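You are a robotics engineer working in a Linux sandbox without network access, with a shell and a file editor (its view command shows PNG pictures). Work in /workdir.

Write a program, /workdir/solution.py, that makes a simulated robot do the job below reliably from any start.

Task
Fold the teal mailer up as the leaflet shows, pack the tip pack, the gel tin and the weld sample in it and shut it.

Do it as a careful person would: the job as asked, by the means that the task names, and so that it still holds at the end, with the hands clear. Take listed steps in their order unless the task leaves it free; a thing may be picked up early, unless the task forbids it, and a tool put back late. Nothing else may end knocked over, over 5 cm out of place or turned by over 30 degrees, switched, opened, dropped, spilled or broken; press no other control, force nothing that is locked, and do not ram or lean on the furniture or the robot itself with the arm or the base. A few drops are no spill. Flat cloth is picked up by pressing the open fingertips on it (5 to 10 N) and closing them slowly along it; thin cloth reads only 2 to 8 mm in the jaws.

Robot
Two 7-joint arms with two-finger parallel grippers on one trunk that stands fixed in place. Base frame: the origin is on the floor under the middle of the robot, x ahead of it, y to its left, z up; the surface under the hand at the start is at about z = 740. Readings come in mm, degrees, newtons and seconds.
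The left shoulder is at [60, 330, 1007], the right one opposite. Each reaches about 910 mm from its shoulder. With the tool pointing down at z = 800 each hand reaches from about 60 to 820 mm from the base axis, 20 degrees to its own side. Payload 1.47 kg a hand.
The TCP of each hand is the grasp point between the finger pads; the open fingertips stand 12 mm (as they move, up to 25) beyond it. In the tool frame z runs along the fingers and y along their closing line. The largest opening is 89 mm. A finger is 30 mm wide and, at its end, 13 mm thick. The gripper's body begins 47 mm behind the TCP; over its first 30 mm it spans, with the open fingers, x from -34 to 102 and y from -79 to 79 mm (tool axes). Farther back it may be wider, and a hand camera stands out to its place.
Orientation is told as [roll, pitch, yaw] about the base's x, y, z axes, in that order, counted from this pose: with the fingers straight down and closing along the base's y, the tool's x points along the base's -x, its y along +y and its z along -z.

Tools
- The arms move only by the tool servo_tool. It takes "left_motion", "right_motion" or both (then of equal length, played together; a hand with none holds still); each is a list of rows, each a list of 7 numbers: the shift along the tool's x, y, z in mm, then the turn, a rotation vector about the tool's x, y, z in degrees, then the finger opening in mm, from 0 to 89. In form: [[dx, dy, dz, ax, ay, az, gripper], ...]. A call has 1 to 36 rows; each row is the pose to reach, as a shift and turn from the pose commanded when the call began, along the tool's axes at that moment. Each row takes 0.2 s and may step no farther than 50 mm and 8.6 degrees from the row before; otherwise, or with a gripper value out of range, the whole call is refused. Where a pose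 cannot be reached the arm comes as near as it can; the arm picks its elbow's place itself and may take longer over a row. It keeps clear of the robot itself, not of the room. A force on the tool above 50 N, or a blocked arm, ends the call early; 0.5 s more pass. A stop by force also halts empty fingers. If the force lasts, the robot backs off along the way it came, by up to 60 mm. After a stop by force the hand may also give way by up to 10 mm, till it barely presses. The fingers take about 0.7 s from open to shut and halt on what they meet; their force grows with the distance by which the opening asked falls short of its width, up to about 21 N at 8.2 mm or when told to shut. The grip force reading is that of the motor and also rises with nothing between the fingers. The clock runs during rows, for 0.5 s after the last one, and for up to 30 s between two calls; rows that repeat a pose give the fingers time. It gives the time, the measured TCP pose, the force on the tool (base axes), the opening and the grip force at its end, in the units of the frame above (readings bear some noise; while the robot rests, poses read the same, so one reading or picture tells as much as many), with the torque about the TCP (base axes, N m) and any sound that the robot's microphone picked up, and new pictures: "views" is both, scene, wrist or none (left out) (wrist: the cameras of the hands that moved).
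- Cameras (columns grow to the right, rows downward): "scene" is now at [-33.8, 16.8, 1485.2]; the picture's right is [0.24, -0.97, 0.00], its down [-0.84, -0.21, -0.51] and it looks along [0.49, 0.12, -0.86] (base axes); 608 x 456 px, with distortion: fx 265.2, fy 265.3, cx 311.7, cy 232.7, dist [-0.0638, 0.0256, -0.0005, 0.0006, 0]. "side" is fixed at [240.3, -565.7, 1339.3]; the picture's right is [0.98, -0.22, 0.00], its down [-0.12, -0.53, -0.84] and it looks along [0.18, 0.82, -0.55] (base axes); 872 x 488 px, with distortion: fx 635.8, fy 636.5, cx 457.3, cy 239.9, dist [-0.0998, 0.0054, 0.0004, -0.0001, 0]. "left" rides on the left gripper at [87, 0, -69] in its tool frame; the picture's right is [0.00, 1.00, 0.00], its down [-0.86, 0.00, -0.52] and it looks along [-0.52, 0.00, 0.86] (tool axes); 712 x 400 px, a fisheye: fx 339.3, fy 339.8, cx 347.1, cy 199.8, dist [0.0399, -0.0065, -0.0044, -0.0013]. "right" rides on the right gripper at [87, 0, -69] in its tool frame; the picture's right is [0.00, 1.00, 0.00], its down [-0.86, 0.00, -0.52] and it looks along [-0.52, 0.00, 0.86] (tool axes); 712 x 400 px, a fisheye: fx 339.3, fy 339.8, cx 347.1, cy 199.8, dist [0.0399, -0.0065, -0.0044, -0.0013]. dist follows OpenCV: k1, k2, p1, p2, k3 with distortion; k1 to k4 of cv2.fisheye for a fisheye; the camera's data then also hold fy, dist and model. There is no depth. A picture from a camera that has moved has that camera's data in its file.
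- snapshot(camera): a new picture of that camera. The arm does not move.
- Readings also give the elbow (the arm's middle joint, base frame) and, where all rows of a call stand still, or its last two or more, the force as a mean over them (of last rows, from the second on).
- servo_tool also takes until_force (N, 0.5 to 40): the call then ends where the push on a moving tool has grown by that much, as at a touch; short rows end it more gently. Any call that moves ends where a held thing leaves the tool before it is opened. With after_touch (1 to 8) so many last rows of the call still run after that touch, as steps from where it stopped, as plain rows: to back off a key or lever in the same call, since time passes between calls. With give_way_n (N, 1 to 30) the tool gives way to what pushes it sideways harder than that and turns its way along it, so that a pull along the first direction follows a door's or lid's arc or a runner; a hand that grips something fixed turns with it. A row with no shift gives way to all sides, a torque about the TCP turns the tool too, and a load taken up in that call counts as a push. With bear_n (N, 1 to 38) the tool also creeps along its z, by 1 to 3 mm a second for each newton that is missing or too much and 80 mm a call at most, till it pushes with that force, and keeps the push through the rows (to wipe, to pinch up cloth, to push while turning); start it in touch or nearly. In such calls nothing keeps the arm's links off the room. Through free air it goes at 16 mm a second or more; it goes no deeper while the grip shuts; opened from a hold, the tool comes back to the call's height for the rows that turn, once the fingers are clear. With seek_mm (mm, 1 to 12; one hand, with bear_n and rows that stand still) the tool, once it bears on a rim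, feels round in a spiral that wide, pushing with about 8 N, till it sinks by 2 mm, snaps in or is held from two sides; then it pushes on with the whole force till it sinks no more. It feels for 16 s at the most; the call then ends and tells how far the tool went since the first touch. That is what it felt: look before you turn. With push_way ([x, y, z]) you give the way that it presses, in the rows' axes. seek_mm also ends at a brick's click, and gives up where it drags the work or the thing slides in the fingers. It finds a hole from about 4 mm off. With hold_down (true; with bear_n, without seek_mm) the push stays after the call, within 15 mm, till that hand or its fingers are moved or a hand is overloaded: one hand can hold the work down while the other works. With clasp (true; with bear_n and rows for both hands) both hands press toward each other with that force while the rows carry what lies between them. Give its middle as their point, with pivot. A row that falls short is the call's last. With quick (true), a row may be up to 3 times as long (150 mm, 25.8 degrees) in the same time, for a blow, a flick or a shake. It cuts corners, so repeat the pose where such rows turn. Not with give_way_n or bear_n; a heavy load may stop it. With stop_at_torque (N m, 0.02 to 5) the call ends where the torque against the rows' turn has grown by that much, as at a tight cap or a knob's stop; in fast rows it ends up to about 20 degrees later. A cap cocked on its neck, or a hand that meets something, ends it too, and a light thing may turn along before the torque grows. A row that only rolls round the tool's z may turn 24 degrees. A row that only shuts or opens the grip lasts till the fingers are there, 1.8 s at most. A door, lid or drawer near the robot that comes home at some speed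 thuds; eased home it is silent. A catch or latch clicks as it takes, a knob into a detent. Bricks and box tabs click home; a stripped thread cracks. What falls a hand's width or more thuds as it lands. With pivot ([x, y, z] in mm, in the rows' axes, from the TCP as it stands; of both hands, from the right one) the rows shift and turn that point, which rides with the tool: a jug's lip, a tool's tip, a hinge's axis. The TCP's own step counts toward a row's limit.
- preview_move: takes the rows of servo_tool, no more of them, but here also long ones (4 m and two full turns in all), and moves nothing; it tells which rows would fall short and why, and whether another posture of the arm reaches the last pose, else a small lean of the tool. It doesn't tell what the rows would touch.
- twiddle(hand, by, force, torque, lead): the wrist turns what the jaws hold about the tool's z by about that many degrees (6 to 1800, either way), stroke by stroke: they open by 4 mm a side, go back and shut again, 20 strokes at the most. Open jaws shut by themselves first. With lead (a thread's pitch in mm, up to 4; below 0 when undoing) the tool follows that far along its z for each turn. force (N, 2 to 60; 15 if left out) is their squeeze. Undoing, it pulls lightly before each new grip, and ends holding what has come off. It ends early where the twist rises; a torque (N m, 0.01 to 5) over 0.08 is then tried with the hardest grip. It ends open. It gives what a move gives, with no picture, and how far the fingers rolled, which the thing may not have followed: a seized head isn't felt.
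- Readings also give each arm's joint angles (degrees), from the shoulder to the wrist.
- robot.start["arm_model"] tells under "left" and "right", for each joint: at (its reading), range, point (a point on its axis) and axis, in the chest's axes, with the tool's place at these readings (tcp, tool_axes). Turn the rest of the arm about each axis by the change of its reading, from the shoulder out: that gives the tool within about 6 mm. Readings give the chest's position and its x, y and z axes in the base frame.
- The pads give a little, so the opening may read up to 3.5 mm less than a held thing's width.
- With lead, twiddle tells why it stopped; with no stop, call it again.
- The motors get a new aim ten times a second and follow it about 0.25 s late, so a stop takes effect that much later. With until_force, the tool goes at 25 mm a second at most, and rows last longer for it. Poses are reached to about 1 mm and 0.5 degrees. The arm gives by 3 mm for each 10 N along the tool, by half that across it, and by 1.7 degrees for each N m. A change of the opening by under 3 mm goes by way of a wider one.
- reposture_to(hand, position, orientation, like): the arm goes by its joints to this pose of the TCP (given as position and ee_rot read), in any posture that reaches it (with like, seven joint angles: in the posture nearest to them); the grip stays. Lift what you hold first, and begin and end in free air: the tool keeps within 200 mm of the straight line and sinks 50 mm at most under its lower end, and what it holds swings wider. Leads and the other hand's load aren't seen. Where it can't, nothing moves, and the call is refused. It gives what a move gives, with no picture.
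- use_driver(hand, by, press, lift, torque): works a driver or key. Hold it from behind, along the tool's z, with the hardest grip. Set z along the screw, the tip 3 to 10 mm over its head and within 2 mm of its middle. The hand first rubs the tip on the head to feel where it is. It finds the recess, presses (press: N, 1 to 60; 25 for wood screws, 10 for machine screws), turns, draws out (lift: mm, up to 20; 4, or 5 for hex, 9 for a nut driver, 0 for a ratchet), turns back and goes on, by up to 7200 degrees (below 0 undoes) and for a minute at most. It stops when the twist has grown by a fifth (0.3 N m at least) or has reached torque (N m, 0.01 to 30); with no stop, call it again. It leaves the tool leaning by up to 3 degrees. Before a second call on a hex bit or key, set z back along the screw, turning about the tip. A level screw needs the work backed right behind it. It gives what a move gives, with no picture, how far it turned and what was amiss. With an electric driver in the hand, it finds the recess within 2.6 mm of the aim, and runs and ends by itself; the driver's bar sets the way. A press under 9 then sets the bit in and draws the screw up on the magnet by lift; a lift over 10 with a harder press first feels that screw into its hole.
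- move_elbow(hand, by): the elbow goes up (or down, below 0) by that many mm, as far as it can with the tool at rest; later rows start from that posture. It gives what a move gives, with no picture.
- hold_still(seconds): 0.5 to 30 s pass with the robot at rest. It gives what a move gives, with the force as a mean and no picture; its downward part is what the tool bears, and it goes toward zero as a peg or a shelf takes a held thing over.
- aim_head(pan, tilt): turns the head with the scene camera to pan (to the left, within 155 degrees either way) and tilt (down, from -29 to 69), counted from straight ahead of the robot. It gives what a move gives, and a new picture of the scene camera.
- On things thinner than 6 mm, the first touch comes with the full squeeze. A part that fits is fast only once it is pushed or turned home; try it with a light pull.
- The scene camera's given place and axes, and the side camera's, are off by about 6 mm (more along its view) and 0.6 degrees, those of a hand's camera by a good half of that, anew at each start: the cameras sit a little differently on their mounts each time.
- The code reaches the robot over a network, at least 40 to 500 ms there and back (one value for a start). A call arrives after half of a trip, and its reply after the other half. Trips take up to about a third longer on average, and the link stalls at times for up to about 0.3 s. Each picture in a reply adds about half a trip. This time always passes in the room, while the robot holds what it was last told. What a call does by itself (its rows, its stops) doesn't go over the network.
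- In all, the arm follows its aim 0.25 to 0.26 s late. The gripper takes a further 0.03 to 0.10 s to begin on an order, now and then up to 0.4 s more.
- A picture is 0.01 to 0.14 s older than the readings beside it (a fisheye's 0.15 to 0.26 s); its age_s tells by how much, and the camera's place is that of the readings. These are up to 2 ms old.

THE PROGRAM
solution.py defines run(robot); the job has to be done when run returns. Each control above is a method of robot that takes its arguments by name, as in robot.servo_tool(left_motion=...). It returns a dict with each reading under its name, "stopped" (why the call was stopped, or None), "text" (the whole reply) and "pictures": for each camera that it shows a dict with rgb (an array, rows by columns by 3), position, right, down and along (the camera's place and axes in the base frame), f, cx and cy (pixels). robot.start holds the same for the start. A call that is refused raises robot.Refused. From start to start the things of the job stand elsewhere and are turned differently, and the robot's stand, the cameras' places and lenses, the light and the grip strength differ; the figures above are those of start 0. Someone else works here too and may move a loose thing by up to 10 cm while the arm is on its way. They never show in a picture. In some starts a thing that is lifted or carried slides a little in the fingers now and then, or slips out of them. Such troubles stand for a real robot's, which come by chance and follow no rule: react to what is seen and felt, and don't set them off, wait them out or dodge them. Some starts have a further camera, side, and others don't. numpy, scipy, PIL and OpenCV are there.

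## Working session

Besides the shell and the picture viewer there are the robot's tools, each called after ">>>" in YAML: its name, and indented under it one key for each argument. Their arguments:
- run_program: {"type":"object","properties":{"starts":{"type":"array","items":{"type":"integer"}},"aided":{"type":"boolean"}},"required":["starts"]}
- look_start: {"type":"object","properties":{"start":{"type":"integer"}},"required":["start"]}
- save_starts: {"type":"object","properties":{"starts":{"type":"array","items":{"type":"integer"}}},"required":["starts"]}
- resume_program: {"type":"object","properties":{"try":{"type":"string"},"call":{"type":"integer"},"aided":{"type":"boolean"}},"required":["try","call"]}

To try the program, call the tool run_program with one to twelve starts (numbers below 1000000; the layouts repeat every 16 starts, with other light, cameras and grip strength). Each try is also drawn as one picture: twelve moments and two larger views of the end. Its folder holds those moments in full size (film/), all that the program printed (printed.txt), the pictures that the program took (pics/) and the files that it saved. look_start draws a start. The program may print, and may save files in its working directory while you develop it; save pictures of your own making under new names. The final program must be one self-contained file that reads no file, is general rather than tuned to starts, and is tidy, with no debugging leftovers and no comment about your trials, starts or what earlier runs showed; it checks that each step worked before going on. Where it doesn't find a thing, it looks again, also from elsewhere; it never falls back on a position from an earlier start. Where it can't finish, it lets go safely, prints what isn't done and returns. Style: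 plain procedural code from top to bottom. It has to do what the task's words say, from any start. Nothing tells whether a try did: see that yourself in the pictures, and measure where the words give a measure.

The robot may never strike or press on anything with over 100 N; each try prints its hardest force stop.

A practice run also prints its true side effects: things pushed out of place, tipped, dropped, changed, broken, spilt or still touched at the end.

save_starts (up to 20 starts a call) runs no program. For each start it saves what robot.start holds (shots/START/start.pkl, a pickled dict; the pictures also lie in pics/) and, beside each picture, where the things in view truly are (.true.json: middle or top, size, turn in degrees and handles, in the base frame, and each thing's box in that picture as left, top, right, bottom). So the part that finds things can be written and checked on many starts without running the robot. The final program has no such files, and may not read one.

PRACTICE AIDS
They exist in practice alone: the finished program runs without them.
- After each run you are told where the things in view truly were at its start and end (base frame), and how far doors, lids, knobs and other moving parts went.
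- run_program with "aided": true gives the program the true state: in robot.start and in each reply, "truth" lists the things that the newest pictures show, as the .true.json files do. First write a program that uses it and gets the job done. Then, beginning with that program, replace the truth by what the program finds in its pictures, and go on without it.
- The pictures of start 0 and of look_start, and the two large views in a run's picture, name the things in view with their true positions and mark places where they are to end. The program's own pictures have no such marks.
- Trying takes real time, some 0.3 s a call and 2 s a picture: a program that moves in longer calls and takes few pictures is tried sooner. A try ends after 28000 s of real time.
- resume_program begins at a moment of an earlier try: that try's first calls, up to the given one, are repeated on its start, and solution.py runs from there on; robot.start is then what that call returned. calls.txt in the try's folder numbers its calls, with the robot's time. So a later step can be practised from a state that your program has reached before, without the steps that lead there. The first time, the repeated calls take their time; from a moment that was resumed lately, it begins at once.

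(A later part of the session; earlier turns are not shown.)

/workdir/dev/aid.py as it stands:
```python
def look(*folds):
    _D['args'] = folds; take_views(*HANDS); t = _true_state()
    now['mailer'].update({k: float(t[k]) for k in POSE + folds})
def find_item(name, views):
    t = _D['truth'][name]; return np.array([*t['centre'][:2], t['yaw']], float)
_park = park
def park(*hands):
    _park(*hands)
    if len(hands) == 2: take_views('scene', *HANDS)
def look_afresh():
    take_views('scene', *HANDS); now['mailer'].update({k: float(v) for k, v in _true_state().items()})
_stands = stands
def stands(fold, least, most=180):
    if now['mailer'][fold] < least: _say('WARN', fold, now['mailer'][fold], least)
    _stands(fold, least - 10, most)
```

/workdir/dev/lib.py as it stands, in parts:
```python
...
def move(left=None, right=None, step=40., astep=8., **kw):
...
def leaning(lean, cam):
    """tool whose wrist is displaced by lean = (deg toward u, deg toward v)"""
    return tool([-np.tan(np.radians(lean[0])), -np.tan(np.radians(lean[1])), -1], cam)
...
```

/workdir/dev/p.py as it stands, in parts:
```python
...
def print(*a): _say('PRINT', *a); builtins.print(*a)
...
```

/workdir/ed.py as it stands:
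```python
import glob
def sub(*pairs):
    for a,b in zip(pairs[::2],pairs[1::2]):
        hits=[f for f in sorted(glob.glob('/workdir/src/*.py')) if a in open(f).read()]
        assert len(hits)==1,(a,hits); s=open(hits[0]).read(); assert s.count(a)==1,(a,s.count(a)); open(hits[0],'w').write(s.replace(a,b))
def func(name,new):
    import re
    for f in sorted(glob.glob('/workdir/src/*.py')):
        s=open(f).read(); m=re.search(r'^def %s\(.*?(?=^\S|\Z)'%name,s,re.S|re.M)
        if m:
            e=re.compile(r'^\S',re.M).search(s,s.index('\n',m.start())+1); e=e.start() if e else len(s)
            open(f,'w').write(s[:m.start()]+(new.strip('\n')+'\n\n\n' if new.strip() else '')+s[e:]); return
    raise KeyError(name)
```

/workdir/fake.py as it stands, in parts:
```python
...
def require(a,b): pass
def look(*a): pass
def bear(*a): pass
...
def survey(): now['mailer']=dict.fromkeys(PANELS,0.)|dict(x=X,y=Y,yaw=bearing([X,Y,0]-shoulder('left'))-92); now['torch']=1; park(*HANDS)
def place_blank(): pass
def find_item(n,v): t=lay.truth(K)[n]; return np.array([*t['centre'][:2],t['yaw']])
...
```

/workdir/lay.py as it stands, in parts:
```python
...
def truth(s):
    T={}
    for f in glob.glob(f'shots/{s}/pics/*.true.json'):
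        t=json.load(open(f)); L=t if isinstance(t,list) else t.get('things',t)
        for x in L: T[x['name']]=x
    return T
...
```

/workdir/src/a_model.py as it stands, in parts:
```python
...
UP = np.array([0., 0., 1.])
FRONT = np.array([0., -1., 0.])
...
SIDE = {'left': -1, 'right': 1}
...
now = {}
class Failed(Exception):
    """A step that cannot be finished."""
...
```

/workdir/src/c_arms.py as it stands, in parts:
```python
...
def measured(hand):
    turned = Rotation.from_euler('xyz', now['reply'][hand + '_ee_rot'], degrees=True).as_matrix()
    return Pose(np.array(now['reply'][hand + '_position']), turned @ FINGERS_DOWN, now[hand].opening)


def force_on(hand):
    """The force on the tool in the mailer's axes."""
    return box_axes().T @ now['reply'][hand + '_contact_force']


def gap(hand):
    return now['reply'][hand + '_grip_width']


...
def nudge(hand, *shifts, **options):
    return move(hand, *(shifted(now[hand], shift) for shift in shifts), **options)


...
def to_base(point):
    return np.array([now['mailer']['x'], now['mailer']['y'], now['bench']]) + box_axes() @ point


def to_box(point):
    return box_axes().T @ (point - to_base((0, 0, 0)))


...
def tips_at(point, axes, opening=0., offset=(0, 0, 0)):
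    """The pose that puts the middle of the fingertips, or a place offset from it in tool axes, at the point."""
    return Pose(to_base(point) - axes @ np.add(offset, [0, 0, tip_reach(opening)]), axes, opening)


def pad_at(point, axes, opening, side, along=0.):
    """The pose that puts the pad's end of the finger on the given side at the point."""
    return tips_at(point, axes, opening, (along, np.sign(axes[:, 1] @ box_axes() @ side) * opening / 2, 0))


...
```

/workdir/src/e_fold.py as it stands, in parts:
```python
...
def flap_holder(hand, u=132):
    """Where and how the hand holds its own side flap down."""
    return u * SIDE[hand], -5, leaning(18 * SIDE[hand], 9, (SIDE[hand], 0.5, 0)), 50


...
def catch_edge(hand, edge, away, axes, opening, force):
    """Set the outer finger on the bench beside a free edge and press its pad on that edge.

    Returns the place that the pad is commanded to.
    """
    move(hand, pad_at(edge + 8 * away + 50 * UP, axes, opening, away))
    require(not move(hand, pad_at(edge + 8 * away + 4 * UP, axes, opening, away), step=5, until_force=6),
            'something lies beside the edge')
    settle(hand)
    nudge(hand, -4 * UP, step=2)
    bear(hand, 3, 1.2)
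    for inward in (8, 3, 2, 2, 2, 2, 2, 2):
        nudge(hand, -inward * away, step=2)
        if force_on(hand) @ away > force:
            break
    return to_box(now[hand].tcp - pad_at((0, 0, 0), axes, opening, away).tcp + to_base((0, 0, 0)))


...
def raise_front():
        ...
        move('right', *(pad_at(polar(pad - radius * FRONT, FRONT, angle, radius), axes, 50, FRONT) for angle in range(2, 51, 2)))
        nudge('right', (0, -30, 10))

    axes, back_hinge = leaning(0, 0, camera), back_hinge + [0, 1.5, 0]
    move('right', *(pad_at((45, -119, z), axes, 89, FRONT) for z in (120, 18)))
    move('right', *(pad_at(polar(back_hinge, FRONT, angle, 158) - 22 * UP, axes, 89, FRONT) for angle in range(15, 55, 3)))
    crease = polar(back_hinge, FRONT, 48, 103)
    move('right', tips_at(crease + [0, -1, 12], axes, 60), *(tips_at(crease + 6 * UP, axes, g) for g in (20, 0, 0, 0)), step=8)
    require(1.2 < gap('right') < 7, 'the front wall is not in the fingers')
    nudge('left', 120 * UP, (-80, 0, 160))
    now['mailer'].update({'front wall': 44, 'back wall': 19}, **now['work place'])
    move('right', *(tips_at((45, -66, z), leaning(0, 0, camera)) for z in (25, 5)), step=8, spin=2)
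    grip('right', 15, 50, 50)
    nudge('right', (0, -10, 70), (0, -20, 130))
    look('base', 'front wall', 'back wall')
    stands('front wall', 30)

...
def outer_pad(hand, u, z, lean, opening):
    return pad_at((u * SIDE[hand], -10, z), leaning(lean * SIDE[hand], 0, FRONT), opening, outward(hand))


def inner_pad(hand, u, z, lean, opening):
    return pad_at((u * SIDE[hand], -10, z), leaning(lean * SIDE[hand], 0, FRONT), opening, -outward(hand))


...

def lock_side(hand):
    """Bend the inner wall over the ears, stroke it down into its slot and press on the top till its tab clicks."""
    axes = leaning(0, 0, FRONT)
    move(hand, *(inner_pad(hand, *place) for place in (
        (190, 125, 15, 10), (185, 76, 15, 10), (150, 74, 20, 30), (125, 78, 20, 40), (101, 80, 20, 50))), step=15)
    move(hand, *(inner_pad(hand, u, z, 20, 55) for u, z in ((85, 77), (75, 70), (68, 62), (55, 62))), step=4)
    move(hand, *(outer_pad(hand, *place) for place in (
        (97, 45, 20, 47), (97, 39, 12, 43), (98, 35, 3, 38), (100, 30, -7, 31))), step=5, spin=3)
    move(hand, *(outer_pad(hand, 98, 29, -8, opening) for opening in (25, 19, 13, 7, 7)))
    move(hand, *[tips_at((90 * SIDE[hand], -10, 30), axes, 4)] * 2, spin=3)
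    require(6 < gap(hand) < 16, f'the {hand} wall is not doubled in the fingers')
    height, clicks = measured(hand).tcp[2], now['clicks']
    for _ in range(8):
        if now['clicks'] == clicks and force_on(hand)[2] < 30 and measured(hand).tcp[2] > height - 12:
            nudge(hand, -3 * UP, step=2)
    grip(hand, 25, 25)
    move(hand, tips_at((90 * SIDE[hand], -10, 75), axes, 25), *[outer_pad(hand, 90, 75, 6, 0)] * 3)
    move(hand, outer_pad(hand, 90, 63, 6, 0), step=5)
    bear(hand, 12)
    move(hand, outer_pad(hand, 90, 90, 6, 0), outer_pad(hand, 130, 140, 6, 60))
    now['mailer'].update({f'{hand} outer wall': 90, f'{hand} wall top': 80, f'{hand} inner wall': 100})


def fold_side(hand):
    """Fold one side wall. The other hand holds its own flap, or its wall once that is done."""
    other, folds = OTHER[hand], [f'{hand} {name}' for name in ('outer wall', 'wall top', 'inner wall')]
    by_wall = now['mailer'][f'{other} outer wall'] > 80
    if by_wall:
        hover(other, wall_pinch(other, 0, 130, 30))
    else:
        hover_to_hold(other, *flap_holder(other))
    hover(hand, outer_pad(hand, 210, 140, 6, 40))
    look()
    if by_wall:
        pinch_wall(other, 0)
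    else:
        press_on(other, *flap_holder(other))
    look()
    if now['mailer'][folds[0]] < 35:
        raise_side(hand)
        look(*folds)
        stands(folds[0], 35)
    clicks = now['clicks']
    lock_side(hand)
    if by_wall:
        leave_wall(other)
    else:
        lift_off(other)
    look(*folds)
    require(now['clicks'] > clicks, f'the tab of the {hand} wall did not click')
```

```bash
cd /workdir; python3 - <<'E'
from ed import *
func('lock_side','''
def bend_over(hand):
    """Push the side flap upright, tip its end over the ears and press the wall's top flat."""
    move(hand, *(inner_pad(hand, *place) for place in (
        (190, 125, 15, 10), (185, 76, 15, 10), (150, 74, 20, 30), (125, 78, 20, 40), (101, 80, 20, 50))), step=15)
    move(hand, *(inner_pad(hand, u, z, 20, 55) for u, z in ((91, 73), (86, 67), (84, 62))), step=3)
    bear(hand, 15)
    move(hand, *(inner_pad(hand, u, z, 20, 55) for u, z in ((82, 61), (70, 61), (55, 61))), step=4)


def lock_side(hand):
    """Pinch the inner wall against the outer one, stroke it down into its slot and press on the top."""
    axes = leaning(0, 0, FRONT)
    move(hand, *(outer_pad(hand, *place) for place in (
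        (97, 45, 20, 47), (97, 39, 12, 43), (98, 35, 3, 38), (100, 30, -7, 31))), step=5, spin=3)
    move(hand, *(outer_pad(hand, 98, 29, -8, opening) for opening in (25, 19, 13, 7, 7)))
    move(hand, *[tips_at((90 * SIDE[hand], -10, 30), axes, 4)] * 2, spin=3)
    require(6 < gap(hand) < 16, f'the {hand} wall is not doubled in the fingers')
    height, clicks = measured(hand).tcp[2], now['clicks']
    for _ in range(8):
        if now['clicks'] == clicks and force_on(hand)[2] < 30 and measured(hand).tcp[2] > height - 8:
            nudge(hand, -3 * UP, step=2)
    move(hand, *[measured(hand)._replace(opening=25)] * 2)
    move(hand, tips_at((90 * SIDE[hand], -10, 75), axes, 25), *[outer_pad(hand, 90, 75, 6, 0)] * 3)
    move(hand, outer_pad(hand, 90, 63, 6, 0), step=5)
    bear(hand, 12)
    move(hand, outer_pad(hand, 90, 90, 6, 0), outer_pad(hand, 130, 140, 6, 60))
    now['mailer'].update({f'{hand} outer wall': 90, f'{hand} wall top': 80, f'{hand} inner wall': 100})
''')
sub('''    clicks = now['clicks']
    lock_side(hand)''','''    clicks = now['clicks']
    if now['mailer'][folds[2]] < 50:
        bend_over(hand)
    else:
        move(hand, *(outer_pad(hand, u, z, 20, 60) for u, z in ((150, 110), (150, 32), (125, 38), (105, 45))), step=15)
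    lock_side(hand)''',
"return u * SIDE[hand], -5, leaning(18 * SIDE[hand], 9, (SIDE[hand], 0.5, 0)), 50","return u * SIDE[hand], -17, leaning(18 * SIDE[hand], 0, (SIDE[hand], 0.5, 0)), 40",
'''        nudge(hand, -inward * away, step=2)
        if force_on(hand) @ away > force:
            break
    return to_box(now[hand].tcp - pad_at((0, 0, 0), axes, opening, away).tcp + to_base((0, 0, 0)))''',
'''        nudge(hand, -inward * away - np.clip(1 - force_on(hand)[2] / 4, -0.3, 1) * UP, step=2)
        if force_on(hand) @ away > force:
            return to_box(now[hand].tcp - pad_at((0, 0, 0), axes, opening, away).tcp + to_base((0, 0, 0)))
    raise Failed('the edge is not to be felt')''',
"for inward in (8, 3, 2, 2, 2, 2, 2, 2):","for inward in (4, 4, 3, 2, 2, 2, 2, 2, 2):",
"require(1.2 < gap('right') < 7, 'the front wall","require(1.2 < gap('right') < 12, 'the front wall")
E
grep -n "flap_holder" src/*.py; sed -i 's/^def look(\*a): pass/def look(*a): now["clicks"]+=1/' fake.py; python3 fake.py 0,380,245 1,350,215 2,430,270 2>&1 | cut -c1-170
```

```text
src/e_fold.py:27:def flap_holder(hand, u=132):
src/e_fold.py:162:    hover_to_hold('right', *flap_holder('right', 183))
src/e_fold.py:165:    press_on('right', *flap_holder('right', 183))
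src/e_fold.py:228:    hover_to_hold('right', *flap_holder('right', 183))
src/e_fold.py:231:    press_on('right', *flap_holder('right', 183))
src/e_fold.py:325:        hover_to_hold(other, *flap_holder(other))
src/e_fold.py:331:        press_on(other, *flap_holder(other))
Traceback (most recent call last):
  File "/workdir/fake.py", line 70, in <module>
    K,X,Y=map(int,a.split(',')); r=Robot(K); now.clear(); run(r); print(a,'t',round(r.t))
                                                          ~~~^^^
  File "<string>", line 1203, in run
  File "<string>", line 1184, in achieve
  File "<string>", line 741, in raise_front
KeyError: 'work place'
```

```bash
cd /workdir; sed -i "s/^def place_blank(): pass/def place_blank(): now['work place']={k:now['mailer'][k] for k in POSE}/" fake.py; python3 - <<'E'
s=open('/workdir/fake.py').read()
s=s.replace("def look(*a): now[\"clicks\"]+=1","def look(*a): now['clicks']+=1")
open('/workdir/fake.py','w').write(s)
E
python3 fake.py 0,380,245 1,350,215 2,430,270 2>&1 | cut -c1-170
```

```text
The mailer is folded, packed and shut.
0,380,245 t 768
   ARMS  0 raise_front:736 (31, 47)
   lim right 3 lift_off:669<fold_side:972 [ 14.  30.  40. 130. -49.  15. 172.]
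   lim left 0 lock_side:927<fold_side:968 [-19.  -6.  23. 158. -10.  27. 175.]
The mailer is folded, packed and shut.
1,350,215 t 770
   ARMS  0 raise_front:736 (31, 47)
   lim right 0 push_ear:822<fold_ears:835 [-25.   6.  77. 163. -11. -22. 175.]
   REACH right -32 push_ear:822<fold_ears:840 [ -1. -16.  65. 150. -22.  12. -65.]
   lim right 0 press_on:647<fold_side:957 [ 14.  16.  43. 141. -36.  12. 175.]
   lim left 0 lock_side:927<fold_side:968 [ -4.  -9.  13. 161. -11.  26. 175.]
The mailer is folded, packed and shut.
2,430,270 t 773
   ARMS  0 raise_front:736 (31, 47)
   far left  -300 raise_side:897<fold_side:960 
   lim left 0 lock_side:927<fold_side:968 [ 34.   2. -35. 149. -11.  28. 175.]
   lim left 0 hover:440<park:457 [ 51. -24. -56. 135. -16.  61. 175.]
   REACH right -302 solve:35<pack:1044 [ 100.  118.   50.   -3.  -85.  140. -147.]
   ARMS  -4 pack:1044 (0, 21)
   REACH right -799 hover:440<park:457 [ 175.   -7.  100.   -3. -175.  134.  -84.]
   REACH left -5 park:457<run:1216 [-17.  62.  44.  17. -17. 142. -11.]
   ARMS  -1 park:457<run:1216 (13, 40)
```

```bash
cd /workdir; python3 - <<'E'
from ed import *
sub("return u * SIDE[hand], -17, leaning(18 * SIDE[hand], 0, (SIDE[hand], 0.5, 0)), 40","return u * SIDE[hand], -19, leaning(18 * SIDE[hand], 9, (SIDE[hand], 0.5, 0)), 40")
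E
cat src/*.py | sed -n 1044p; python3 - <<'E'
import lay,numpy as np
for k in range(16):
    t=lay.truth(k); print(k,[(n[:3],*np.round(t[n]['centre'][:2]).astype(int).tolist(),round(t[n]['yaw'])) for n in ('tip pack','gel tin','weld sample') if n in t])
E
python3 fake.py 0,380,245 1,350,215 2,380,245 2>&1 | cut -c1-170
```

```text
    move('right', tips_at((250, -20, 130), leaning(0, -10, FRONT), 89))
0 [('tip', 325, -50, 165), ('gel', 529, 3, -124), ('wel', 588, -79, 147)]
1 [('tip', 375, -129, 112), ('gel', 412, -229, -172), ('wel', 469, -102, 88)]
2 [('tip', 440, -152, 7), ('gel', 531, -38, 91), ('wel', 264, -149, 100)]
3 [('tip', 567, -114, -78), ('gel', 341, -183, 98), ('wel', 468, -142, -24)]
4 [('tip', 434, -178, 100), ('gel', 403, -300, -118), ('wel', 608, -246, -131)]
5 [('tip', 380, -85, 45), ('gel', 481, -25, -89), ('wel', 571, -97, -123)]
6 [('tip', 318, -100, 40), ('gel', 546, 7, -179), ('wel', 474, -100, 172)]
7 [('tip', 649, -30, -74), ('gel', 398, -109, -41), ('wel', 563, -55, -126)]
8 [('tip', 623, 97, 41), ('gel', 642, -60, -179), ('wel', 447, -34, -133)]
9 [('tip', 280, -48, 10), ('gel', 336, -122, -141), ('wel', 524, -73, -49)]
10 [('tip', 324, -168, 170), ('gel', 426, -144, 2), ('wel', 534, -118, -175)]
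11 [('tip', 251, -191, -174), ('gel', 353, -122, 15), ('wel', 273, -77, -141)]
12 [('tip', 287, -97, -6), ('gel', 444, -77, -74), ('wel', 545, -191, 178)]
13 [('tip', 559, -61, 146), ('gel', 412, -13, 152), ('wel', 265, -24, -129)]
14 [('tip', 380, -166, -162), ('gel', 392, -34, -1), ('wel', 536, -146, -135)]
15 [('tip', 348, -20, 45), ('gel', 620, -39, -23), ('wel', 495, 57, -20)]
The mailer is folded, packed and shut.
0,380,245 t 768
   ARMS  0 raise_front:736 (31, 47)
   lim left 0 lock_side:927<fold_side:968 [-19.  -6.  23. 158. -10.  27. 175.]
The mailer is folded, packed and shut.
1,350,215 t 770
   ARMS  0 raise_front:736 (31, 47)
   lim right 0 push_ear:822<fold_ears:835 [-25.   6.  77. 163. -11. -22. 175.]
   REACH right -32 push_ear:822<fold_ears:840 [ -1. -16.  65. 150. -22.  12. -65.]
   lim left 0 lock_side:927<fold_side:968 [ -4.  -9.  13. 161. -11.  26. 175.]
The mailer is folded, packed and shut.
2,380,245 t 772
   ARMS  0 raise_front:736 (31, 47)
   lim left 0 lock_side:927<fold_side:968 [-20.  -6.  23. 158. -10.  27. 175.]
```

```bash
cd /workdir; ./mk p.py aid.py; df -h /workdir | tail -1; du -sh runs
```

```text
/dev/vda        252G  2.5G   79G   4% /
1.0G	runs
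```

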